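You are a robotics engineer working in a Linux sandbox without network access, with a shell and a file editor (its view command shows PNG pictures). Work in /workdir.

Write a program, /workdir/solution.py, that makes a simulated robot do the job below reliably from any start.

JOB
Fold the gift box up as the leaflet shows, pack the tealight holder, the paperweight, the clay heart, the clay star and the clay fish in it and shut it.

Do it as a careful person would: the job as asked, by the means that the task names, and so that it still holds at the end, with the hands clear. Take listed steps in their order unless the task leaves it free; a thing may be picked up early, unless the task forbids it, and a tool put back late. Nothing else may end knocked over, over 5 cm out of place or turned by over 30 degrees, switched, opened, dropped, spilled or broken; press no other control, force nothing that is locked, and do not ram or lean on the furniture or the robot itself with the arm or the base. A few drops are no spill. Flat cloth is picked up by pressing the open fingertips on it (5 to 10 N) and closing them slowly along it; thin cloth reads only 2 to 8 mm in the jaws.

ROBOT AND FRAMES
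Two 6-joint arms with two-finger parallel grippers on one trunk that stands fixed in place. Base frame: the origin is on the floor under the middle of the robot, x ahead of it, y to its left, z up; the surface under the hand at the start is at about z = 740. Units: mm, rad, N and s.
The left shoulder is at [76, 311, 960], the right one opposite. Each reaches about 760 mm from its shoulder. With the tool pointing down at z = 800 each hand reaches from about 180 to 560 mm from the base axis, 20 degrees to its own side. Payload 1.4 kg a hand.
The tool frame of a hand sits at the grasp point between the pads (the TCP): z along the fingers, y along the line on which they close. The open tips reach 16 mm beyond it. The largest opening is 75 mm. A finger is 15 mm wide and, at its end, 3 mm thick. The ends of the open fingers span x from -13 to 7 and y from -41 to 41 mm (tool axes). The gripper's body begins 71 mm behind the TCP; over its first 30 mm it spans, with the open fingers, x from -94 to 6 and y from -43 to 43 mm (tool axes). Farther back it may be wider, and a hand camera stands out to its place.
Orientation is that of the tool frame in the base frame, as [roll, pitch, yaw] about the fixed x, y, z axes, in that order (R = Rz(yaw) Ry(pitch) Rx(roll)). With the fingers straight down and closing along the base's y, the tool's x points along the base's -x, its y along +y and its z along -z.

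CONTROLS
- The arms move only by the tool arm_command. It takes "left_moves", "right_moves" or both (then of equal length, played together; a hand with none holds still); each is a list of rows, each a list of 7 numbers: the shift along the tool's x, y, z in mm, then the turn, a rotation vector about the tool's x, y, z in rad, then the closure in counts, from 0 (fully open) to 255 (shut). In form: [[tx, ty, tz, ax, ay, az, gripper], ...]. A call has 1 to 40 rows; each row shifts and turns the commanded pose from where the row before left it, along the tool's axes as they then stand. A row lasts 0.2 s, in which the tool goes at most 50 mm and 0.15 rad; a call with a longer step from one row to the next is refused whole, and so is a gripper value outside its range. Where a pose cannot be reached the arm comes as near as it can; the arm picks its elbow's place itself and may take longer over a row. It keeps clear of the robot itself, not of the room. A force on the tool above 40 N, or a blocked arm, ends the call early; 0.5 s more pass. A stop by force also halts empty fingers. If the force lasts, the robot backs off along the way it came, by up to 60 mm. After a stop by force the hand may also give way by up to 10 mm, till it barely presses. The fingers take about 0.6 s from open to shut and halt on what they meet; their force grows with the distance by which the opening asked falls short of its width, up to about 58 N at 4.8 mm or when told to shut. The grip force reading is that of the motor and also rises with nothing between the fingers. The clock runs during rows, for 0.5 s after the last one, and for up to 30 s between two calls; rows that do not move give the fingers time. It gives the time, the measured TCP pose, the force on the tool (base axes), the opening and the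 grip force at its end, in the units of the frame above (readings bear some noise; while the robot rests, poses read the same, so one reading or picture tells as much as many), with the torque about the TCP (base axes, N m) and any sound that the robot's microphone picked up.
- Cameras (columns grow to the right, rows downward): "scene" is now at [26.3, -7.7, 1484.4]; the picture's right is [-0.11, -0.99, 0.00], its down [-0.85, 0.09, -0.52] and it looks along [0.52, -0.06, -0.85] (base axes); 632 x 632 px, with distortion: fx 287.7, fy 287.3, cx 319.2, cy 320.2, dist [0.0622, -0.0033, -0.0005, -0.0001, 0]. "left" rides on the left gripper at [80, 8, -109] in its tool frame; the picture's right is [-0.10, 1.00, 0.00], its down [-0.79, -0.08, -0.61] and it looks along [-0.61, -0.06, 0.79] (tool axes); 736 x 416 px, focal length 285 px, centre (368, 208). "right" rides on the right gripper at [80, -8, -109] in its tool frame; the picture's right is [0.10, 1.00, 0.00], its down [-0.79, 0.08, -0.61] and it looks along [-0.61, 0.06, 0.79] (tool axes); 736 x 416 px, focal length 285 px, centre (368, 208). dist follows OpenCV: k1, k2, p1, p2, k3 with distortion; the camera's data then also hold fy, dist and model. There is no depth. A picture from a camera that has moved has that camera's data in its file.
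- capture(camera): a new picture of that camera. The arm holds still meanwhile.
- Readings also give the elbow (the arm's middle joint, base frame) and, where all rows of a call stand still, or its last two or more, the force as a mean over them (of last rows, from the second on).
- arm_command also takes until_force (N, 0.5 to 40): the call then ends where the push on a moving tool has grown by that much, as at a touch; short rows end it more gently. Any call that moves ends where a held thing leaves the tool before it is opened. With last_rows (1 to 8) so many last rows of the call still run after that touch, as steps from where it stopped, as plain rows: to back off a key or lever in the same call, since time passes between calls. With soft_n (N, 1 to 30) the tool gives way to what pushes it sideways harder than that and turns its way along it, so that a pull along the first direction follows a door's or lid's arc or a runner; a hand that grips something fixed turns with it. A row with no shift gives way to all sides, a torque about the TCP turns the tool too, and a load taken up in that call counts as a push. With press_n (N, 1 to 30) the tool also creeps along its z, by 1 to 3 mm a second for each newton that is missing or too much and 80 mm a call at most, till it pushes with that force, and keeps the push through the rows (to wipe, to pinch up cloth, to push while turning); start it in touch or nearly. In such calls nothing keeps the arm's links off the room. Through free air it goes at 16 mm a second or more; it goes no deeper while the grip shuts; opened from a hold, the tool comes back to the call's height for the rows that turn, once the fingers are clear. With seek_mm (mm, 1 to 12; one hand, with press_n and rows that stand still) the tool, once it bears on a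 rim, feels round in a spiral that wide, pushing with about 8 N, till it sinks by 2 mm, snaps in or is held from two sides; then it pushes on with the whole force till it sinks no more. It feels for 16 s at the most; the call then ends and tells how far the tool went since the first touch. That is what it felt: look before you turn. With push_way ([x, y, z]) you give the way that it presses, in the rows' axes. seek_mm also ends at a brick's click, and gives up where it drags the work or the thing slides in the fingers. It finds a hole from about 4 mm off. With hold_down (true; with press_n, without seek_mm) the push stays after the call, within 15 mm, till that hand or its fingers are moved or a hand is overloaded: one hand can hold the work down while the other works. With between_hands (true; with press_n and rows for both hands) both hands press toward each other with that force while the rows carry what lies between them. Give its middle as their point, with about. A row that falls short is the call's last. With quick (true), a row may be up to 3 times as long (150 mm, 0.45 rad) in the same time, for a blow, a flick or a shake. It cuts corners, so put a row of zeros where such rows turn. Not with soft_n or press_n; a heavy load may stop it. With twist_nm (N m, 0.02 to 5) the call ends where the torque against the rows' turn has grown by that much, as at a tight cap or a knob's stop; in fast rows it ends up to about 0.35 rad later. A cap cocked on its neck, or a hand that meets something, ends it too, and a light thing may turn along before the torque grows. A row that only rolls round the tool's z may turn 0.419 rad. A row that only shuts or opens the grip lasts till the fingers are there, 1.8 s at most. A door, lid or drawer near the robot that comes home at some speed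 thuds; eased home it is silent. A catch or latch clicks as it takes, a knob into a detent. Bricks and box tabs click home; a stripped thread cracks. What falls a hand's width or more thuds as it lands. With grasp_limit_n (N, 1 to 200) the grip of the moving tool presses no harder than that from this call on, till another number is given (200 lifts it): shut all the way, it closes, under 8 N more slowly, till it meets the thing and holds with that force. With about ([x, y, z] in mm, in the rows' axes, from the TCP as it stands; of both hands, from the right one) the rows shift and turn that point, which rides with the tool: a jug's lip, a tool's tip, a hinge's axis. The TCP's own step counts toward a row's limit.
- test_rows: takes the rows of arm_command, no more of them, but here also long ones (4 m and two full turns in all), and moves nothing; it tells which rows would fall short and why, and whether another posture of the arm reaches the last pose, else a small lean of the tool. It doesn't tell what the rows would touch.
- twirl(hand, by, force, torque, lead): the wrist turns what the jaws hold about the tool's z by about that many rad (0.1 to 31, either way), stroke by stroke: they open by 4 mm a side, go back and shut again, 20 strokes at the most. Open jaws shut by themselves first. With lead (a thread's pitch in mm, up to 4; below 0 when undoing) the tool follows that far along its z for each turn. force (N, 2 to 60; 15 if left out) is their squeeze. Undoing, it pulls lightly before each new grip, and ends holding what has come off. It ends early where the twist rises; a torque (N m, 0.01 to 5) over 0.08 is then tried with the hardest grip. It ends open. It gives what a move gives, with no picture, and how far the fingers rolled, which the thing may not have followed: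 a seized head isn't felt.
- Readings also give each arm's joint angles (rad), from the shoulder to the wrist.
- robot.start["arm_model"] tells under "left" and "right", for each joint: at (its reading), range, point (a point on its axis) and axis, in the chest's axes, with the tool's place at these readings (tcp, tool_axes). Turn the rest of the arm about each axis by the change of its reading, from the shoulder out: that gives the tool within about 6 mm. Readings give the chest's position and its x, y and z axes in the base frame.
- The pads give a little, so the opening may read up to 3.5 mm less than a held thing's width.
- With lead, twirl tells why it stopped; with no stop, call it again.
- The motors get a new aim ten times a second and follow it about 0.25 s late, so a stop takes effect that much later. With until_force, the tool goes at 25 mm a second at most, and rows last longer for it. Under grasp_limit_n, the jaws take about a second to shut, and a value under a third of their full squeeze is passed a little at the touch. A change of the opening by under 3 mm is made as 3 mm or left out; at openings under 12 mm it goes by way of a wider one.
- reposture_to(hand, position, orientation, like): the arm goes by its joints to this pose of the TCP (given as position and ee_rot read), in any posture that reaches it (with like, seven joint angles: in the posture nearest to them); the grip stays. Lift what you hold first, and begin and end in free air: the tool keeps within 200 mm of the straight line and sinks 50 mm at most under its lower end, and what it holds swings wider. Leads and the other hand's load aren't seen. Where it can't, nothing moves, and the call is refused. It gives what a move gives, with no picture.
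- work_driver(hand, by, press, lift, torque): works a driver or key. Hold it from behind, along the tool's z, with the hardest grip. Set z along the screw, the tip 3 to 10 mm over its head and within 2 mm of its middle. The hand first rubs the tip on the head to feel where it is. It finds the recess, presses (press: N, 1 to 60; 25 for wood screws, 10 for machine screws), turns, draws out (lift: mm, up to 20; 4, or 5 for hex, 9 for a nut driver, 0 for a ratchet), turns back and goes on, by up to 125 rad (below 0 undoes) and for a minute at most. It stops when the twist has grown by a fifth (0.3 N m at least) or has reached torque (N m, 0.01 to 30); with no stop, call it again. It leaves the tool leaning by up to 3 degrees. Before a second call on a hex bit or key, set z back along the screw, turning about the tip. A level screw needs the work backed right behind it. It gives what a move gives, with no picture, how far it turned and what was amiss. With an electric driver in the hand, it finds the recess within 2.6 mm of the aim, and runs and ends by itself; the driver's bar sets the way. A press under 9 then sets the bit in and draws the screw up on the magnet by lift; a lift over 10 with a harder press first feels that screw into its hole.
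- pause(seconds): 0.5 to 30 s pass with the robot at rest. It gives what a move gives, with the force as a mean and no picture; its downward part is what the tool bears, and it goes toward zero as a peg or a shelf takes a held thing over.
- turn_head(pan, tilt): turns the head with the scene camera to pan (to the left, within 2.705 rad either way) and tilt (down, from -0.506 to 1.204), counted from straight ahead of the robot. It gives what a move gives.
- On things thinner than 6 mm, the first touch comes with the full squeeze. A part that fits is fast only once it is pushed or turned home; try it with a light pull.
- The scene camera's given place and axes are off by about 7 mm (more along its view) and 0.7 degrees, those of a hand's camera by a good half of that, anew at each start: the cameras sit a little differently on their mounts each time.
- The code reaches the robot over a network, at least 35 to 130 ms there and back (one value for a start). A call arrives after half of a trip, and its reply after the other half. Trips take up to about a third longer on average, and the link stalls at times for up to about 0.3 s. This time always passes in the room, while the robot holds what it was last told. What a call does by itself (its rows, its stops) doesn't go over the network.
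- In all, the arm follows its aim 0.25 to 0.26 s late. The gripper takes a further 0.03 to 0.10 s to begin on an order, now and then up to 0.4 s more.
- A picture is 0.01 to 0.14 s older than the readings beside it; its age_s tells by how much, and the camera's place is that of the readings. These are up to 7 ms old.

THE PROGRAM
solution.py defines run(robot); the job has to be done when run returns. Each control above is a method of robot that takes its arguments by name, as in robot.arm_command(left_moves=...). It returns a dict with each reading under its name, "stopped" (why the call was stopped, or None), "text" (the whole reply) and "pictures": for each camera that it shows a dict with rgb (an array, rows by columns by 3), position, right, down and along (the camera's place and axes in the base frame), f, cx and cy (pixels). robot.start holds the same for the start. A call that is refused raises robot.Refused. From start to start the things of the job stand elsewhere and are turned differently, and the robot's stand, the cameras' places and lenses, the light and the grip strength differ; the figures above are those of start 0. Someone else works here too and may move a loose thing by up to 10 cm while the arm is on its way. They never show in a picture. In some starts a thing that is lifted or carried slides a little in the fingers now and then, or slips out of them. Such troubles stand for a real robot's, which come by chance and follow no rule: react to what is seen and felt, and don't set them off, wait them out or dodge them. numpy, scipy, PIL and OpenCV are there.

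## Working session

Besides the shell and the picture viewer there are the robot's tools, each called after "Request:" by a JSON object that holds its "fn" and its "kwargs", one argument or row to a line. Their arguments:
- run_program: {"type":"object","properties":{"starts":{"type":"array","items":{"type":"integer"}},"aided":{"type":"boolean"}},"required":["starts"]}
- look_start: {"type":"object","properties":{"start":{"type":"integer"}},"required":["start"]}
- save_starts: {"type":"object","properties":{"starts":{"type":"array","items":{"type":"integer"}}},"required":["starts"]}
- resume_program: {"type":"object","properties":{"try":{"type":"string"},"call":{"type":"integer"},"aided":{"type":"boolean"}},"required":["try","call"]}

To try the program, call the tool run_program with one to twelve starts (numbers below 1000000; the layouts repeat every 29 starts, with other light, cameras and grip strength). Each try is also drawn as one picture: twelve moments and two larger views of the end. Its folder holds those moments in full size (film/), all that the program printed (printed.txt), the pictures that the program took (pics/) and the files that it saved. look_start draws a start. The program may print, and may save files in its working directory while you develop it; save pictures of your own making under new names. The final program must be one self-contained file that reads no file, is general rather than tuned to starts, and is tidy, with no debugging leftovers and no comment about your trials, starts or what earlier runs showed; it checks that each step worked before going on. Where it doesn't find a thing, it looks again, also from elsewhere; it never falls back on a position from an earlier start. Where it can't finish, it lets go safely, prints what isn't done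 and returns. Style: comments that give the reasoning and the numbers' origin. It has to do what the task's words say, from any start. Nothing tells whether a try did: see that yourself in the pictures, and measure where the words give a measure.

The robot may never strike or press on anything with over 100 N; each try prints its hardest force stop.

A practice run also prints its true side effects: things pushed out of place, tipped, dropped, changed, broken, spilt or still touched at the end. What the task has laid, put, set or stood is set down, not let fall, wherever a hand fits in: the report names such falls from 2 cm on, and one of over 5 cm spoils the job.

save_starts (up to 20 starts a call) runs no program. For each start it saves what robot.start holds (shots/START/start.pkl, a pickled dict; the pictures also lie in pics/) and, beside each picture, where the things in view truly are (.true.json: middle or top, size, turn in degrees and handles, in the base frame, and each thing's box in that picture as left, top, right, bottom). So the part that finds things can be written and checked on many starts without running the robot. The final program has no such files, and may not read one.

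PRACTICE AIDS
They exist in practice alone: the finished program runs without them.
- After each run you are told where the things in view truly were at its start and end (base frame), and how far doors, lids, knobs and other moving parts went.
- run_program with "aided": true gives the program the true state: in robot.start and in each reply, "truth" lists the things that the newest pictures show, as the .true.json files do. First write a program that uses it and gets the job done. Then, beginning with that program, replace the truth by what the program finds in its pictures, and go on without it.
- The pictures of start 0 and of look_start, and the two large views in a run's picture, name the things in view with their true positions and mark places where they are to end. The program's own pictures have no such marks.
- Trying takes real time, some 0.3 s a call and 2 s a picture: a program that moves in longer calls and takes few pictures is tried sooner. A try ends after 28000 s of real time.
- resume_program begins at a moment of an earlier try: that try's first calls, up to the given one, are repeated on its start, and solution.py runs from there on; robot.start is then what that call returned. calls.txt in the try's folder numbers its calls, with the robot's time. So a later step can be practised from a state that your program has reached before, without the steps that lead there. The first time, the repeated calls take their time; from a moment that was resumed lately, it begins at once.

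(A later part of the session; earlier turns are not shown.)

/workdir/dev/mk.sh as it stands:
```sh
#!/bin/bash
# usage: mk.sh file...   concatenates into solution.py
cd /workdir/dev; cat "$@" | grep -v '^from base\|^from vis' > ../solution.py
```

```bash
cd /workdir; wc -l src/*; cat src/mk.sh; cat src/1core.py
```

```text
  328 src/1core.py
  443 src/2see.py
  233 src/3station.py
  182 src/4pack.py
  395 src/5fold.py
  149 src/6lid.py
   13 src/7main.py
   56 src/dev.py
    5 src/mk.sh
 1804 total
#!/bin/bash
# mk.sh [UPTO [RUN INDEX]]  dev build;   mk.sh final  -> clean solution.py
cd /workdir/src
if [ "$1" = final ]; then cat [1-7]*.py | grep -v '# DEV' > ../solution.py; exit; fi
{ cat [1-6]*.py dev.py; echo "UPTO = ${1:-None}"; [ -n "$2" ] && echo "FROM = ('$2', $3)" || echo "FROM = None"; } > ../solution.py
import re
from collections import namedtuple
from functools import partial

import cv2
import numpy as np
from scipy.ndimage import maximum_filter1d, minimum_filter1d
from scipy.optimize import least_squares
from scipy.spatial.distance import cdist
from scipy.spatial.transform import Rotation

TABLE = 740.0
HANDS = ("left", "right")
UP = np.array([0, 0, 1.0])
inv, norm = np.linalg.inv, np.linalg.norm


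class Trouble(Exception):
    """A step cannot be done or did not go as planned."""


# ---------------------------------------------------------------- geometry

def turn(vector):
    return Rotation.from_rotvec(np.asarray(vector, float)).as_matrix()


def turn_of(matrix):
    return Rotation.from_matrix(matrix[:3, :3]).as_rotvec()


def about(axis, degrees):
    return turn(np.radians(degrees) * np.eye(3)["xyz".index(axis)])


def frame(axes=np.eye(3), origin=(0, 0, 0)):
    pose = np.eye(4)
    pose[:3, :3] = axes
    pose[:3, 3] = origin
    return pose


def small(x):
    return frame(turn(x[3:6]), x[:3])


def carry(pose, points):
    return np.asarray(points, float) @ pose[:3, :3].T + pose[:3, 3]


def unit(vector):
    vector = np.asarray(vector, float)
    return vector / norm(vector, axis=-1, keepdims=True)


def on_table(x, y, yaw):
    return frame(turn([0, 0, yaw]), [x, y, TABLE])


def yaw_of(pose):
    return np.arctan2(pose[1, 0], pose[0, 0])


def between(a, b, share):
    return frame(a[:3, :3] @ turn(share * turn_of(a[:3, :3].T @ b[:3, :3])),
                 a[:3, 3] + share * (b[:3, 3] - a[:3, 3]))


def stance(facing, lean_x=0.0, lean_y=0.0):
    """Tool axes with the fingers down and the tool's x toward the azimuth `facing`;
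    the wrist then leans toward +x and +y by the given degrees."""
    return about("y", lean_x) @ about("x", -lean_y) @ about("z", facing) @ np.diag([1.0, -1.0, -1.0])


# -------------------------------------------------------------------- arms

# The fingertip as the hand cameras show it (tool axes): 11 mm wide, 2.7 mm thick.
TIP_FRONT, TIP_BACK, TIP_Z, TIP_THICK = 6.5, -4.8, 14.8, 2.7
TIP = np.array([1, 0, TIP_Z])
OPEN = 75.0


def hand_balls(opening):
    """Balls (x, y, z, radius; tool axes) that cover a hand, measured in the other hand's pictures."""
    finger = np.array([(1, 1.5, 9, 6), (-3, 3, -4, 10), (-9, 6, -22, 16), (-10, 14, -44, 18), (-38, 14, -47, 17),
                       (-8, 16, -62, 18), (-41, 16, -62, 18), (-74, 16, -62, 18)]) + [0, opening / 2, 0, 0]
    body = [(x, y, -76, 21) for x in (-76, -44, -12) for y in (-25, 25)] \
        + [(-44, 0, z, 34) for z in (-105, -135, -165, -195)] \
        + [(x, 0, -122, 9) for x in (5, 25, 45, 65)] + [(87, 0, -121, 23)]
    return np.vstack([finger, finger * [1, -1, 1, 1], body])


def apart(a, b):
    """The least distance between two sets of balls."""
    return (cdist(a[:, :3], b[:, :3]) - a[:, 3:] - b[:, 3]).min(initial=999)


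# One row's aim: the tool's true pose, the opening, and the push (N, and N mm about the TCP).
Aim = namedtuple("Aim", "pose opening push", defaults=(None, np.zeros(6)))


class Arm:
    """One arm: the maker's kinematics, and corrections fitted to the hand camera's pictures."""

    JOINTS = [0, 1, 3, 4, 5, 6]      # the third reading belongs to no joint
    # Expected size of each correction: joint zeros, base shift and turn, camera
    # shift and turn, sag per N m of gravity, and play.
    SPREAD = np.r_[.02, .015, .015, .06, .04, .05, [12] * 3, [.012] * 3, [3] * 3, [.005] * 3,
                   .0001, .0006, .0006, .0015, .0015, .0001, [.001] * 6]
    STIFFNESS = np.array([80, 80, 80, 10, 10, 10.])      # N m a rad, from pressing on the table
    LEAD = 112                       # mm; an aim much farther ahead counts as a blocked arm
    USUAL = np.r_[[0] * 18, 0, .0004, .0004, .0036, .0022, 0, 0, 0, 0, .002, .002, 0]

    def __init__(self, start, name):
        self.name = name
        self.side = 1 if name == "left" else -1
        model = start["arm_model"][name]
        chest = frame(np.array(start["chest axes"]).T, start["chest position"])
        self.at, self.limits, points, axes = (np.array(model[key], float)[self.JOINTS]
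                                              for key in ("at", "range", "point", "axis"))
        self.points, self.axes = carry(chest, points), unit(axes) @ chest[:3, :3].T
        self.tool = chest @ frame(turn(turn_of(np.array(model["tool_axes"]).T)), model["tcp"])
        s = self.side
        self.given_mount = frame(turn(turn_of(np.array([[-.0975 * s, -.787, -.6092],
                                                        [.9952, -.0771 * s, -.0596 * s],
                                                        [0, -.6121, .7907]]))), [80.15, 7.8 * s, -109.3])
        self.fix = self.USUAL.copy()
        self.push = np.zeros(6)
        self.read(start)
        self.command = self.reading
        self.aim = self.pose
        self.aim_joints = self.joints
        self.opening = self.gap

    def read(self, reply):
        self.joints = np.array(reply[self.name + "_joint angles"], float)[self.JOINTS]
        self.reading = frame(Rotation.from_euler("xyz", reply[self.name + "_ee_rot"]).as_matrix(),
                             reply[self.name + "_position"])
        self.gap = reply[self.name + "_finger_gap"]
        self.force = np.array(reply[self.name + "_ft_force"], float)
        self.squeeze = reply[self.name + "_finger_force"]

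    def chain(self, joints):
        """The tool's pose by the maker's model, with each joint's place and axis."""
        pose, points, axes = np.eye(4), [], []
        for point, axis, r in zip(self.points, self.axes, turn(self.axes * (joints - self.at)[:, None])):
            points.append(pose[:3, :3] @ point + pose[:3, 3])
            axes.append(pose[:3, :3] @ axis)
            pose = pose @ frame(r, point - r @ point)
        return pose @ self.tool, np.array(points), np.array(axes)

    def gravity(self, joints, push=np.zeros(6)):
        """The load on each joint (N m): gravity, from rough link masses, less the tool's push."""
        tool, p, axes = self.chain(joints)
        centres = np.array([p[0], (p[1] + p[2]) / 2, (p[2] + p[3]) / 2, p[4], p[5], (p[5] + tool[:3, 3]) / 2])
        weights = np.triu(np.tile(9.81e-3 * np.array([0, 1.4, 1.0, .45, .4, .7]), (6, 1)))
        levers = weights @ centres - weights.sum(1)[:, None] * p
        return levers[:, 0] * axes[:, 1] - levers[:, 1] * axes[:, 0] \
            - (np.cross(axes, tool[:3, 3] - p) @ push[:3] + axes @ push[3:]) / 1000

    def bend(self, joints, fix, torque=None):
        torque = self.gravity(joints) if torque is None else torque
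        return fix[:6] + fix[18:24] * torque + fix[24:30] * np.tanh(torque / .1)

    def seat(self, fix):
        return frame(origin=self.points[0]) @ small(fix[6:12]) @ frame(origin=-self.points[0])

    def true_pose(self, joints, fix=None, torque=None):
        fix = self.fix if fix is None else fix
        return self.seat(fix) @ self.chain(joints + self.bend(joints, fix, torque))[0]

    @property
    def pose(self):
        """Where the tool truly is. The pose reading is finer than the joint readings."""
        return self.true_pose(self.joints, torque=self.gravity(self.joints, self.push)) \
            @ inv(self.chain(self.joints)[0]) @ self.reading

    @property
    def mount(self):
        return self.given_mount @ small(self.fix[12:18])

    def solve(self, goal, seed=None, push=np.zeros(6)):
        """Joint readings at which the tool truly is at goal, and by how many mm they miss it."""
        joints = np.array([0, .8, 1.3, .8, 1.57, 0]) if seed is None else seed.copy()
        goal = inv(self.seat(self.fix)) @ goal
        for step in range(50):
            if step < 3 or step % 4 == 0:
                bend = self.bend(joints, self.fix, self.gravity(joints, push))
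            tool, points, axes = self.chain(joints + bend)
            miss = np.r_[goal[:3, 3] - tool[:3, 3], 200 * turn_of(goal[:3, :3] @ tool[:3, :3].T)]
            if norm(miss) < .03:
                break
            slope = np.vstack([np.cross(axes, tool[:3, 3] - points).T, 200 * axes.T])
            change = np.linalg.solve(slope.T @ slope + 10 * np.eye(6), slope.T @ miss)
            joints = np.clip(joints + change * min(1, .4 / np.abs(change).max()), *self.limits.T)
        return joints, norm(miss)

    def wind_up(self, joints, push):
        """How far the joints' aims must lead for the soft arm to give that push."""
        tool, points, axes = self.chain(joints)
        torque = np.cross(axes, tool[:3, 3] - points) @ push[:3] + axes @ push[3:]
        lead = torque / 1000 / self.STIFFNESS
        return lead * min(1, self.LEAD / (norm(lead @ np.cross(axes, tool[:3, 3] - points)) + 1e-9))

    def make_up(self, extra, aim, most):
        """The further push (N), at most `most`, that makes up what the fingertips miss of an aim."""
        tool, points, axes = self.chain(self.joints)
        levers = np.cross(axes, carry(tool, TIP) - points)
        give = levers.T @ (levers / (1000 * self.STIFFNESS[:, None]))      # mm a newton
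        extra = extra + .8 * np.linalg.solve(give + np.eye(3), self.miss(aim))
        return extra * min(1, most / (norm(extra) + 1e-9))

    def miss(self, aim):
        return carry(aim.pose, TIP) - carry(self.pose, TIP)

    def balls(self, joints, opening):
        """Balls that cover the hand, the wrist and the forearm."""
        tool, p, _ = self.chain(joints + self.bend(joints, self.fix))
        hand = hand_balls(opening)
        arm = [p[2] + s * (p[3] - p[2]) for s in np.linspace(0, 1, 7)] + [p[4], (p[3] + p[4]) / 2]
        centres = carry(self.seat(self.fix), np.vstack([carry(tool, hand[:, :3]), arm]))
        return np.c_[centres, np.r_[hand[:, 3], [50] * 9]]

    def room(self, joints):
        """By how many mm a posture keeps off the joints' limits, a stretched elbow and the robot's own
        front. That front is at x = 157 up to z = 915, and the robot keeps even an open hand off it."""
        limits = min((joints - self.limits[:, 0]).min(), (self.limits[:, 1] - joints).min(), joints[2] - .3)
        hand = hand_balls(OPEN)
        x, _, z = carry(self.chain(joints)[0], hand[:, :3]).T - hand[:, 3]
        return min(100 * limits, np.maximum(x - 157, z - 915).min())


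def pushing(aim, extra):
    """The Aim with a further push at the fingertips."""
    return aim._replace(push=aim.push + np.r_[extra, np.cross(aim.pose[:3, :3] @ TIP, extra)])


def closure(opening):
    return float(np.clip(255 * (1 - opening / OPEN), 0, 255))


class Rig:
    """Moves the hands through true poses and keeps the readings."""

    def __init__(self, robot):
        self.robot = robot
        self.arms = {name: Arm(robot.start, name) for name in HANDS}
        self.left, self.right = self.arms["left"], self.arms["right"]
        self.reply = robot.start

    def take(self, reply):
        self.reply = reply
        for arm in self.arms.values():
            arm.read(reply)
        odd = [l for l in reply["text"].split("\n") if not l.startswith(("time", "left_", "right_", "chest", "head", "left joints", "right joints", "stops so", "stopped in"))]  # DEV
        if odd or reply["stopped"]: log("  !!", reply["time"], reply["stopped"], odd)  # DEV

    def play(self, tracks, carrying=False, **options):
        """Runs lists of Aims, one list an arm and one Aim a row."""
        length = max(len(track) for track in tracks.values())
        first = 0
        while first < length:
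            moves = {}
            for arm, track in tracks.items():
                rows = moves[arm.name + "_moves"] = []
                for index in range(first, min(first + 40, length)):
                    arm.aim, arm.opening, arm.push = track[min(index, len(track) - 1)]
                    arm.aim_joints, miss = arm.solve(arm.aim, arm.aim_joints, arm.push)
                    if miss > 1: log("  !! miss", arm.name, round(miss, 1), arm.aim_joints.round(2))  # DEV
                    step = inv(arm.command) @ arm.chain(arm.aim_joints + arm.wind_up(arm.aim_joints, arm.push))[0]
                    shift, spin = step[:3, 3], turn_of(step)
                    share = min(1, 49 / (norm(shift) + 1e-9), .148 / (norm(spin) + 1e-9))
                    row = share * np.r_[shift, spin]
                    rows.append([*map(float, row), closure(arm.opening)])
                    near = apart(*[a.balls(a.aim_joints, a.opening) for a in self.arms.values()]); self.nearest = min(near, getattr(self, "nearest", 999))  # DEV
                    arm.command = arm.command @ small(row)
            self.take(self.robot.arm_command(**moves, **options))
            stopped = self.reply["stopped"] or ""
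            if not stopped and "out of reach" not in self.reply["text"]:
                first += 40
                continue
            # The robot's own aims have left ours: after a stop, those of both hands are where the hands are.
            wanted = {arm: Aim(arm.aim, arm.opening, arm.push) for arm in self.arms.values()}
            for arm in self.arms.values() if stopped else tracks:
                arm.command, arm.aim, arm.aim_joints, arm.push = arm.reading, arm.pose, arm.joints, np.zeros(6)
            if carrying or "left the tool" not in stopped:
                raise Trouble(stopped or "a pose was out of reach")
            # Card that yields between the jaws counts as a lost load, so the pushes are built up again.
            first += int(re.search(r"row (\d+)", stopped).group(1))
            wanted.update({arm: track[min(first, len(track)) - 1] for arm, track in tracks.items()})
            self.play({arm: self.track(arm, aim, 9) for arm, aim in wanted.items()}, **options)

    @staticmethod
    def track(arm, goals, step=25.0):
        """Rows of at most `step` mm, and a third as many newtons, from the arm's aim through Aims."""
        rows, last = [], Aim(arm.aim, arm.opening, arm.push)
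        for goal in goals if isinstance(goals, list) else [goals]:
            goal = goal._replace(opening=last.opening) if goal.opening is None else goal
            way = inv(last.pose) @ goal.pose
            count = int(np.ceil(max(.5, norm(way[:3, 3]) / step, norm(goal.push[:3] - last.push[:3]) / (step / 3),
                                    norm(turn_of(way)) / min(.13, step / 100))))
            rows += [Aim(between(last.pose, goal.pose, s), goal.opening, last.push + s * (goal.push - last.push))
                     for s in np.arange(1, count + 1) / count]
            last = goal
        return rows

    def move(self, arm, goals, step=25.0, **options):
        self.play({arm: self.track(arm, goals, step)}, **options)

    def steer(self, arm, aims, most, step=8, **options):
        """Goes through pushing Aims. The card never resists quite as foreseen, so what the fingertips
        miss is made up by a further push of at most `most` N."""
        extra = np.zeros(3)
        for aim in aims:
            for _ in range(3):
                self.move(arm, pushing(aim, extra), step, **options)
                note(self, "steer", arm, aim, extra)  # DEV
                spent, extra = norm(extra) > most - .1, arm.make_up(extra, aim, most)
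                if spent or norm(arm.miss(aim)) < 6:
                    break

    def wait(self, seconds):
        self.take(self.robot.pause(seconds=seconds))

    def picture(self, camera):
        reply = self.robot.capture(camera=camera)
        keep(self, camera, reply)  # DEV
        return reply["pictures"][camera]
```

```bash
cd /workdir; cat src/2see.py
```

```text
# ------------------------------------------------------------------ the box

# Box frame: origin under the middle of the floor, y toward the double front wall,
# x toward the far side. All sizes are measured on the flat blank.
CARD = 2.7
SIDE_X, SIDE_EDGE, EAR_Y, EAR_END = 96.5, 147.6, 83.3, 142.5
WALL_Y, TOP_Y, INNER_Y, INNER_EDGE = 86.7, 137.7, 144.5, 192.8
LID_END, FLAP_EDGE, WING_X, WING_EDGE = -300.8, -344.2, 92.3, 135.1

HALF_OUTLINE = [
    [(0, INNER_EDGE), (38, INNER_EDGE)], [(40, 195.8), (69, 195.8)], [(71, INNER_EDGE), (91, INNER_EDGE), (93.8, 145)],
    [(99, EAR_END), (135.6, EAR_END), (145.7, 122.4), (145.7, 84)], [(SIDE_EDGE, 83), (SIDE_EDGE, -83)],
    [(145.7, -84), (145.7, -122.4), (135.6, -EAR_END), (104, -EAR_END)],
    [(109.9, -152), (124, -170), (WING_EDGE, -191.6), (WING_EDGE, -278), (92.7, -294.9)],
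    [(87.3, -302), (75.7, FLAP_EDGE), (0, FLAP_EDGE)], [(36, 77.1), (73, 77.1), (73, 81.5), (36, 81.5), (36, 77.1)]]


def blank_outline():
    """Points every 4 mm along the flat blank's outline and slots, with their outward normals."""
    points, normals = [], []
    for line in HALF_OUTLINE:
        for a, b in zip(np.array(line[:-1], float), np.array(line[1:], float)):
            length = norm(b - a)
            along, count = (b - a) / length, int((length - 3) // 4)
            for i in range(count):
                x, y = a + along * (2 + (i + .5) / count * (length - 4))
                points += [(x, y, CARD), (-x, y, CARD)]
                normals += [(-along[1], along[0], 0), (along[1], along[0], 0)]
    return np.array(points), np.array(normals)


OUTLINE, OUTWARD = blank_outline()

# A panel: what it hangs on, the middle of its crease, the way it extends when flat, and its corners.
Panel = namedtuple("Panel", "parent hinge out corners")


def panel_table():
    def strip(parent, y, half, end, end_half):
        return Panel(parent, (0, y), (0, np.sign(y)), [(-half, y), (half, y), (end_half, end), (-end_half, end)])

    panels = {"front": strip("floor", WALL_Y, 96, TOP_Y, 96), "top": strip("front", TOP_Y, 96, INNER_Y, 94),
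              "inner": strip("top", INNER_Y, 93.8, INNER_EDGE, 91), "back": strip("floor", -WALL_Y, 96, -TOP_Y, 96),
              "lid": strip("back", -TOP_Y, WING_X, LID_END, WING_X), "flap": strip("lid", LID_END, 87.3, FLAP_EDGE, 75.7)}
    for name, sx in (("far", 1), ("near", -1)):
        panels[name + " side"] = Panel("floor", (sx * SIDE_X, 0), (sx, 0), np.array(
            [(SIDE_X, -EAR_Y), (SIDE_EDGE, -EAR_Y), (SIDE_EDGE, EAR_Y), (SIDE_X, EAR_Y)]) * [sx, 1])
        panels[name + " wing"] = Panel("lid", (sx * WING_X, -235), (sx, 0), np.array(
            [(WING_X, -142), (109.9, -152), (124, -170), (WING_EDGE, -191.6), (WING_EDGE, -278), (WING_X, -295)]) * [sx, 1])
        for end, sy in (("front", 1), ("back", -1)):
            panels[f"{name} {end} ear"] = Panel(name + " side", (sx * 122, sy * EAR_Y), (0, sy), np.array(
                [(99, EAR_Y), (145.7, EAR_Y), (145.7, 122.4), (135.6, EAR_END), (99, EAR_END)]) * [sx, sy])
    panels["floor"] = Panel(None, (0, 0), (0, 0), [(-SIDE_X, -WALL_Y), (SIDE_X, -WALL_Y), (SIDE_X, WALL_Y), (-SIDE_X, WALL_Y)])
    return {name: Panel(parent, np.r_[hinge, CARD / 2], np.r_[out, 0.], np.c_[corners, np.full(len(corners), CARD / 2)])
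            for name, (parent, hinge, out, corners) in panels.items()}


PANELS = panel_table()


def panel_pose(name, angles):
    """What the folds (degrees, by panel) do to a panel's points, in the box frame."""
    parent, hinge, out, _ = PANELS[name]
    if parent is None:
        return np.eye(4)
    axes = turn(np.radians(angles[name]) * np.cross(out, UP))
    return panel_pose(parent, angles) @ frame(axes, hinge - axes @ hinge)


def length_of(name):
    panel = PANELS[name]
    return ((panel.corners - panel.hinge) @ panel.out).max()


def underside(name, reach, along=0.0, **angles):
    """A point on a panel's outer face, `reach` from its crease and `along` it; the way that the panel
    extends; and the way into it. Panels that are not named lie flat."""
    panel, pose = PANELS[name], panel_pose(name, {**dict.fromkeys(PANELS, 0), **angles})
    point = panel.hinge * [1, 1, 0] + reach * panel.out + along * np.abs(np.cross(panel.out, UP))
    return carry(pose, point), pose[:3, :3] @ panel.out, pose[:3, 2]


def rims(angles):
    """Points every 12 mm along the rims of all panels."""
    corners = [carry(panel_pose(name, angles), panel.corners) for name, panel in PANELS.items()]
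    return np.vstack([np.linspace(a, b, int(norm(b - a) / 12) + 2) for c in corners for a, b in zip(c, np.roll(c, 1, 0))])


# ----------------------------------------------------------------- pictures

# The logarithms of red and of blue over green, less those of the table.
TINTS = {"table": (0, 0), "card": (.3, -.45), "clay fish": (-.2, .19), "tealight holder": (.18, -.19),
         "paperweight": (-.18, -.42), "clay heart": (.82, -.37), "clay star": (.25, -.8)}


class View:
    """A picture, its lens, and the pose of its camera (columns: right, down, along)."""

    def __init__(self, picture, camera=None):
        self.picture = picture
        axes = np.column_stack([picture[key] for key in ("right", "down", "along")])
        self.camera = frame(turn(turn_of(axes)), picture["position"]) if camera is None else camera
        self.rgb = cv2.GaussianBlur(picture["rgb"].astype(np.float32), (0, 0), .7)
        red, blue = self.rgb[..., 0], self.rgb[..., 2]
        # Brown card is warm and the blue table cold, whatever the light.
        self.warmth = (red - blue) / (red + blue + 60)
        self.brown = red - .6 * blue
        # Colours are told apart beside the table's own, which takes the camera's colour cast out.
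        green = self.rgb[..., 1]
        tint = np.log((self.rgb[..., ::2] + 6) / (green[..., None] + 6))
        cold = (self.warmth < -.06) & (blue > green)
        tint -= np.median(tint[cold], 0) if cold.sum() > 5000 else (-.15, .12)
        nearest = norm(tint[..., None, :] - np.array(list(TINTS.values())), axis=-1).argmin(-1)
        self.shows = {name: nearest == i for i, name in enumerate(TINTS)}
        self.shows["tealight holder"] &= green > .6 * np.median(green[self.shows["table"] | cold])      # not the black hands
        self.card, self.table = self.shows["card"], self.shows["table"]

    def pixels(self, points, camera=None):
        camera, lens = self.camera if camera is None else camera, self.picture
        d = (points - camera[:3, 3]) @ camera[:3, :3]
        depth = np.maximum(d[..., 2], 1)
        x, y = d[..., 0] / depth, d[..., 1] / depth
        if "dist" in lens:
            k1, k2, p1, p2, k3 = lens["dist"]
            r = np.minimum(x * x + y * y, 4)
            grow = 1 + r * (k1 + r * (k2 + r * k3))
            x, y = (x * grow + 2 * p1 * x * y + p2 * (r + 2 * x * x),
                    y * grow + 2 * p2 * x * y + p1 * (r + 2 * y * y))
        return np.stack([lens["f"] * x + lens["cx"], lens.get("fy", lens["f"]) * y + lens["cy"]], -1) - .5

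    def normals(self, points, along, outward, camera=None):
        """Pixels of edge points and the edges' outward normals in the picture."""
        at = self.pixels(points, camera)
        tangent = self.pixels(points + along, camera) - at
        normal = unit(np.c_[tangent[:, 1], -tangent[:, 0]] + 1e-9)
        return at, normal * np.where(np.sum(normal * (self.pixels(points + outward, camera) - at), 1) < 0, -1, 1)[:, None]


def sample(image, pixels):
    """The image at these pixels (rows by columns by 2); NaN outside it."""
    pixels = np.clip(pixels, -9, 9999).astype(np.float32)
    return cv2.remap(image, pixels[..., 0], pixels[..., 1], cv2.INTER_LINEAR, borderValue=(np.nan,) * 3)


def peak(values, index):
    """The fraction of a step by which each row's true peak lies beside index."""
    rows = np.arange(len(index))
    a, b, c = values[rows, index - 1], values[rows, index], values[rows, index + 1]
    return np.clip(.5 * (a - c) / np.minimum(a - 2 * b + c, -1e-6), -1, 1)


def outline_edges(view, camera, reach):
    """Where card meets table within reach (pixels) of the outline, for a camera pose in the box frame."""
    at, normal = view.normals(OUTLINE, np.cross([0, 0, 1], OUTWARD), OUTWARD, camera)
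    steps = np.arange(-reach - 3, reach + 3.1, .5)
    line = at[:, None] + normal[:, None] * steps[:, None]
    warmth, brown = sample(view.warmth, line), sample(view.brown, line)
    inside, outside = warmth[:, :-12], np.minimum(warmth[:, 12:], warmth[:, 9:-3])
    slope, steps = np.nan_to_num(brown[:, 4:-8] - brown[:, 8:-4]), steps[6:-6]
    score = slope * (inside > .03) * (outside < 0) * (inside - outside > .13) * (1 - .3 * np.abs(steps) / reach)
    best = np.clip(score.argmax(1), 1, len(steps) - 2)
    return at + normal * (steps[best] + .5 * peak(slope, best))[:, None], normal, score.max(1) > 6


def fit_outline(view, camera, reaches):
    """The camera's pose in the box frame from the flat blank's outline.
    Returns it with its 6 x 6 weight, the number of edge points that agree and their scatter."""
    scale = np.array([30, 30, 30, .1, .1, .1])
    for reach in reaches:
        edges, normal, found = outline_edges(view, camera, reach)
        if found.sum() < 30:
            return camera, None, 0, 9.0
        fit = least_squares(lambda x: np.r_[np.sum((view.pixels(OUTLINE[found], camera @ small(x)) - edges[found])
                                                   * normal[found], 1), x / scale],
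                            np.zeros(6), loss="cauchy", f_scale=max(.5, reach / 6), x_scale=scale, max_nfev=15)
        camera = camera @ small(fit.x)
    good = fit.fun[:-6][np.abs(fit.fun[:-6]) < 1.2]
    return camera, fit.jac.T @ fit.jac, len(good), float(np.sqrt(np.mean(good ** 2))) if len(good) else 9.0


def search_outline(view, camera, degrees):
    """The camera's pose in the box frame when it may be turned by that many degrees from the one given."""
    inside, outside = (np.nan_to_num(cv2.GaussianBlur(m.astype(np.float32), (0, 0), 3))
                       for m in (view.warmth > .06, view.warmth < -.06))
    grid = np.radians(np.arange(-degrees, degrees + .1, 1.5))
    tries = [camera @ frame(turn([a, b, c])) for a in grid for b in grid for c in grid[::2]]
    a, b = (np.array([view.pixels(OUTLINE[::3] + d * OUTWARD[::3], c) for c in tries]) for d in (-7, 7))
    score = np.nan_to_num(sample(inside, a) * sample(outside, b)).sum(1)
    fits = [fit_outline(view, tries[i], (20, 12, 6, 3, 3)) for i in np.argsort(-score)[:12:3]]
    return max(fits, key=lambda fit: fit[2] / (fit[3] + .15))


def table_map(view, image, xs, ys, z=TABLE):
    """The image laid onto the level z: rows along xs, columns along ys."""
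    x, y = np.meshgrid(xs, ys, indexing="ij")
    return sample(image, view.pixels(np.stack([x, y, np.full_like(x, z)], -1)))


def find_blank(view):
    """The flat blank's pose by the scene camera's given pose, and that camera's true pose beside it."""
    cell = 4.0
    xs, ys = np.arange(-200, 1200, cell), np.arange(-800, 900, cell)
    warmth = np.nan_to_num(table_map(view, view.warmth, xs, ys))
    level = np.clip(warmth / .08, -1, 1).astype(np.float32)
    best, half = (-np.inf,), 100
    for yaw in np.radians(np.arange(-180, 180, 3)):
        pattern = np.zeros((2 * half + 1,) * 2, np.float32)
        for offset, value in ((-20, 1), (-7, 1), (7, -1), (20, -1)):
            cells = np.round((OUTLINE + offset * OUTWARD) @ turn([0, 0, yaw]).T / cell).astype(int) + half
            np.add.at(pattern, (cells[:, 0], cells[:, 1]), value)
        _, score, _, (column, row) = cv2.minMaxLoc(cv2.matchTemplate(level, pattern, cv2.TM_CCORR))
        best = max(best, (score, xs[row + half], ys[column + half], yaw))
    camera, _, count, scatter = fit_outline(view, inv(on_table(*best[1:])) @ view.camera, (8, 5, 3, 3))
    if count < 200 or scatter > .5:
        return None
    seen = view.camera @ inv(camera)
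    box = on_table(seen[0, 3], seen[1, 3], yaw_of(seen))
    return box, box @ camera


def finger_outline(gap):
    """Points and directions along both fingertips' outlines, as a hand camera sees them."""
    corners = np.array([(TIP_FRONT, 6.0, -3.5), (TIP_FRONT, TIP_THICK, TIP_Z), (TIP_FRONT, 0, TIP_Z),
                        (TIP_BACK, 0, TIP_Z + .2), (-27.7, 0, -13.4)]) + [0, gap / 2, 0]
    shares = (np.linspace(.05, .9, 14), np.linspace(.3, .7, 5), np.linspace(.2, .8, 6), np.linspace(.1, .8, 12))
    points = np.vstack([a + np.outer(s, b - a) for a, b, s in zip(corners, corners[1:], shares)])
    along = np.vstack([np.tile(unit(b - a), (len(s), 1)) for a, b, s in zip(corners, corners[1:], shares)])
    return np.vstack([points, points * [1, -1, 1]]), np.vstack([along, along * [-1, 1, -1]])


def finger_edges(views, mount, gap):
    """The fingertips' outlines. They stand still in a hand's pictures, so the median shows them best."""
    grey = np.log(np.median([view.picture["rgb"].mean(2) for view in views], 0) + 10).astype(np.float32)
    points, along = finger_outline(gap)
    at = views[0].pixels(points, mount)
    tangent = views[0].pixels(points + along, mount) - at
    normal = unit(np.c_[-tangent[:, 1], tangent[:, 0]])
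    shifts = np.stack(np.meshgrid(*[np.arange(-24, 25.)] * 2), -1).reshape(-1, 1, 2)
    steps = np.arange(-3.5, 3.6, .25)
    for finger in np.split(np.arange(len(points)), 2):
        here, out = at[finger], 1.5 * normal[finger]
        contrast = np.minimum(sample(grey, here + shifts + out) - sample(grey, here + shifts - out), .7)
        here = here + shifts[np.nan_to_num(contrast).sum(1).argmax()]
        light = np.exp(sample(grey, here[:, None] + normal[finger][:, None] * steps[:, None]))
        rise = light[:, 4:] - light[:, :-4]
        weight = np.maximum(rise - .5 * rise.max(1, keepdims=True), 0) + 1e-9
        at[finger] = here + normal[finger] * (weight @ steps[2:-2] / weight.sum(1))[:, None]
    return points, at, normal


class Sighting:
    """One true pose of a hand camera, with the readings at that moment."""

    def __init__(self, arm, camera, weight):
        self.joints, self.torque = arm.joints, arm.gravity(arm.joints)
        self.rounding = inv(arm.chain(arm.joints)[0]) @ arm.reading
        self.camera = camera
        # Edge points err by 0.5 px as they share their errors; the joints' play adds 0.4 mm and 0.1 degrees.
        spread = inv(weight) * .5 ** 2 + np.diag(np.square([.4] * 3 + [.0018] * 3))
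        self.whiten = inv(np.linalg.cholesky(spread))

    def miss(self, arm, fix):
        way = inv(self.camera) @ arm.true_pose(self.joints, fix, self.torque) @ self.rounding \
            @ arm.given_mount @ small(fix[12:18])
        return self.whiten @ np.r_[way[:3, 3], turn_of(way)]


def fit_arm(arm, sightings, view=None, fingers=None):
    """Fits the arm's corrections; returns each sighting's miss in standard deviations."""
    def misses(x):
        fix = arm.USUAL + x * arm.SPREAD
        parts = [s.miss(arm, fix) for s in sightings]
        if fingers is not None:
            points, edges, normal = fingers
            parts.append(np.sum((view.pixels(points, arm.given_mount @ small(fix[12:18])) - edges) * normal, 1) / .8)
        # Soft bounds keep one bad picture from spoiling the fit.
        r = np.concatenate(parts)
        return np.r_[r / (1 + (r / 4) ** 2) ** .25, x]

    fit = least_squares(misses, (arm.fix - arm.USUAL) / arm.SPREAD, max_nfev=20, ftol=1e-4)
    arm.fix = arm.USUAL + fit.x * arm.SPREAD
    arm.aim = arm.true_pose(arm.aim_joints)
    return np.array([np.sqrt(np.mean(s.miss(arm, arm.fix) ** 2)) for s in sightings])


class Table:
    """The table top and the leaflet that stands on it, from a scene picture of the flat blank."""

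    XS, YS = np.arange(100, 1100, 3.0), np.arange(-900, 900, 3.0)

    def __init__(self, view, box):
        def mapped(mask):
            return (table_map(view, mask.astype(np.float32), self.XS, self.YS) > .5).astype(np.uint8)

        blue = cv2.morphologyEx(mapped(view.table), cv2.MORPH_OPEN, np.ones((5, 5)))
        blank = np.zeros_like(blue)
        cv2.fillConvexPoly(blank, cv2.convexHull(self.cells(carry(box, OUTLINE + 6 * OUTWARD)).astype(np.int32)), 1)
        parts = cv2.connectedComponents(blue | blank)[1]
        own = (parts == parts[blank > 0][0]) & (blue > 0)
        self.rim = cv2.convexHull(cv2.findNonZero(own.astype(np.uint8)))
        top = cv2.fillConvexPoly(np.zeros_like(blue), self.rim, 1)
        # What hides the table beyond the blank's middle, and is wider than an item, is the leaflet.
        items = mapped(cv2.dilate(sum(view.shows[name] for name in ITEMS if name != "tealight holder").astype(np.uint8), np.ones((3, 3))))
        hidden = top & ~(blue | blank | items) & (self.XS > box[0, 3])[:, None]
        hidden = cv2.morphologyEx(hidden, cv2.MORPH_OPEN, np.ones((1, 30)))
        hidden &= cv2.dilate(cv2.morphologyEx(top & ~blue & ~blank, cv2.MORPH_OPEN, np.ones((25, 60))), np.ones((9, 9)))
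        self.foot = minimum_filter1d(np.where(hidden.any(0), self.XS[hidden.argmax(0)], 2000), 21)

    def cells(self, points):
        return (np.asarray(points, float)[..., 1::-1] - [self.YS[0], self.XS[0]]) / 3

    def inside(self, point):
        """How many mm a point lies within the table's edge."""
        return 3 * cv2.pointPolygonTest(self.rim, tuple(self.cells(point)), True)

    def before_leaflet(self, balls):
        """By how many mm balls stay short of the leaflet, which leans back by more than 1 in 5."""
        x, y, z, radius = balls.T
        return (np.interp(y, self.YS, self.foot) + .2 * (z - TABLE) - x - radius).min()


# The items' heights (mm) and areas (square mm), in the order of packing.
ITEMS = {"clay fish": (16, 1350), "tealight holder": (19, 2370), "paperweight": (18, 1880),
         "clay heart": (16, 1430), "clay star": (16, 1200)}
Item = namedtuple("Item", "middle footprint")


def find_item(view, name, allowed, level=TABLE):
    """An item's middle and footprint (points around that middle), or None. `allowed` tells where it can be.
    A picture shows an item's flanks too; its footprint is what its outline covers both low and high."""
    height, area = ITEMS[name]
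    mask = cv2.morphologyEx(view.shows[name].astype(np.uint8), cv2.MORPH_OPEN, np.ones((3, 3)))
    mask = cv2.morphologyEx(mask, cv2.MORPH_CLOSE, np.ones((3, 3)))
    cv2.drawContours(mask, cv2.findContours(mask, cv2.RETR_EXTERNAL, cv2.CHAIN_APPROX_SIMPLE)[0], -1, 1, -1)
    xs, ys = np.arange(120, 950, 1.5), np.arange(-750, 750, 1.5)
    low, high = (table_map(view, mask.astype(np.float32), xs, ys, level + share * height) > .5 for share in (.15, .85))
    count, parts, stats, middles = cv2.connectedComponentsWithStats((low & high).astype(np.uint8))
    found = []
    for i in range(1, count):
        middle = np.array([xs[0] + 1.5 * middles[i, 1], ys[0] + 1.5 * middles[i, 0], level])
        size = stats[i, 4] * 1.5 ** 2 / area
        if .35 < size < 1.6 and max(stats[i, 2:4]) * 1.5 < 85 and allowed(middle):
            rows, columns = np.nonzero(parts == i)
            found.append((abs(np.log(size)), i, Item(middle, np.c_[xs[rows], ys[columns]] - middle[:2])))
    return min(found)[2] if found else None


class Tracker:
    """Finds the box's pose and folds by drawing it and comparing the drawing with a picture.
    The comparison is on brownness: none on the table, much on lying card, less on standing card."""

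    FINE = 3         # the drawing's pixels to one of the picture

    def __init__(self, view, box):
        self.view = view
        near = view.pixels(carry(box, [(x, y, z) for x in (-200, 200) for y in (-400, 250) for z in (0, 110)]))
        self.corner = np.maximum(near.min(0).astype(int), 0)
        window = np.s_[self.corner[1]:int(near[:, 1].max()), self.corner[0]:int(near[:, 0].max())]
        card, table = view.card[window], view.table[window]
        self.seen = sum(weight * (image - np.median(image[table])) / (np.percentile(image[card], 70) - np.median(image[table]))
                        for weight, image in ((.6, view.brown[window]), (.4, view.warmth[window]))).astype(np.float32)
        # The robot, the items and the room say nothing about the box; the blurred rim of the card does.
        self.known = cv2.morphologyEx((card | table).astype(np.uint8), cv2.MORPH_CLOSE, np.ones((5, 5))) > 0
        self.fine = cv2.resize(self.seen, None, fx=self.FINE, fy=self.FINE)

    @staticmethod
    def solids(angles):
        return [carry(panel_pose(name, angles), np.vstack([panel.corners + side * CARD / 2 * UP for side in (-1, 1)]))
                for name, panel in PANELS.items()]

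    def paint(self, box, angles):
        """A picture of panel numbers, and how bright each panel is likely to be."""
        labels, solids = np.zeros(self.fine.shape, np.uint8), [carry(box, solid) for solid in self.solids(angles)]
        eye, shades = self.view.camera[:3, 3], np.zeros(len(solids) + 1)
        # Seen from above, the higher panel hides the lower, and of two walls the nearer hides the farther.
        middles = np.array([solid.mean(0) for solid in solids])
        for i in np.argsort(middles[:, 2] - .04 * norm((middles - eye)[:, :2], axis=1)):
            at = (self.view.pixels(solids[i]) - self.corner + .5) * self.FINE - .5
            cv2.fillConvexPoly(labels, cv2.convexHull(np.round(at * 16).astype(np.int32)), int(i) + 1, shift=4)
            normal = unit(solids[i][len(solids[i]) // 2] - solids[i][0])
            shades[i + 1] = .6 + .4 * np.clip(normal[2] * np.sign(normal @ (eye - solids[i][0])), -.3, 1)
        return labels, shades

    def shrink(self, drawing):
        return cv2.resize(drawing.astype(np.float32), self.seen.shape[::-1], interpolation=cv2.INTER_AREA)

    def locate(self, box, angles):
        """The pose, within 160 mm and 36 degrees of the one given, at which the box's outline matches best."""
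        half, steps = 110, 4.0 * np.arange(-150, 151)
        xs, ys = box[0, 3] + steps, box[1, 3] + steps
        level = np.nan_to_num(table_map(self.view, self.view.card.astype(np.float32) - self.view.table, xs, ys))
        shape, (column, row) = np.zeros(self.view.card.shape, np.float32), self.corner
        shape[row:row + self.seen.shape[0], column:column + self.seen.shape[1]] = self.shrink(self.paint(box, angles)[0] > 0)
        shape = np.nan_to_num(table_map(self.view, shape, xs[40:-40], ys[40:-40]))
        pattern, best = shape - cv2.GaussianBlur(shape, (0, 0), 4), (-np.inf,)
        for degrees in np.arange(-36, 37, 1.5):
            turned = cv2.warpAffine(pattern, cv2.getRotationMatrix2D((half, half), degrees, 1), pattern.shape)
            _, score, _, (column, row) = cv2.minMaxLoc(cv2.matchTemplate(level, turned, cv2.TM_CCORR))
            best = max(best, (score, xs[row + half], ys[column + half], yaw_of(box) + np.radians(degrees)))
        return on_table(*best[1:])

    def misses(self, box, angles, shades=None):
        """The drawing less the picture. Unless given, the panels' shades are drawn toward those seen."""
        labels, likely = self.paint(box, angles)
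        if shades is None:
            on = (labels > 0) & np.kron(self.known, np.ones((self.FINE,) * 2, bool))
            count, total = (np.bincount(labels[on], w, len(likely)) for w in (None, self.fine[on]))
            shades = np.clip((total + 300 * likely) / (count + 300), likely - .2, likely + .2) * (likely > 0)
        drawing = self.shrink(shades.astype(np.float32)[labels])
        return (cv2.GaussianBlur(drawing, (0, 0), .95) - self.seen)[self.known], shades

    def cost(self, state):
        return np.log1p((self.misses(*state)[0] / .25) ** 2).sum()

    def misfit(self, box, angles):
        """The share of the picture on and around the box that contradicts the drawing."""
        around = cv2.dilate(self.shrink(self.paint(box, angles)[0] > 0), np.ones((9, 9)))[self.known] > .5
        return np.sum(np.abs(self.misses(box, angles)[0][around]) > .55) / (around.sum() + 200)

    def refine(self, box, angles, loose):
        """Fits the pose, and the angles of the loose panels, by Gauss-Newton steps."""
        def moved(x):
            return box @ frame(turn([0, 0, x[2] / 200]), [x[0], x[1], 0]), \
                {**angles, **{name: angles[name] + 1.5 * d for name, d in zip(loose, x[3:])}}

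        for _ in range(4):
            miss, shades = self.misses(box, angles)
            slope = np.array([self.misses(*moved(x), shades)[0] - self.misses(*moved(-x), shades)[0]
                              for x in np.eye(3 + len(loose))]) / 2
            weighted = slope / (1 + (miss / .25) ** 2)
            step = np.linalg.solve(weighted @ slope.T + .01 * np.eye(len(slope)), -weighted @ miss)
            box, angles = moved(np.clip(step, -4, 4))
        return box, angles

    def fit(self, box, angles, guesses):
        """The pose and the folds that suit the picture best. Each guess gives the angles of some panels;
        the first and the last differ most."""
        folds = [{**angles, **guess} for guess in guesses]
        box, best = min(((self.locate(box, fold), fold) for fold in folds[::max(1, len(folds) - 1)]), key=self.cost)
        box = self.refine(box, best, [])[0]
        return self.refine(*min(((box, fold) for fold in folds), key=self.cost), list(guesses[0]))
```

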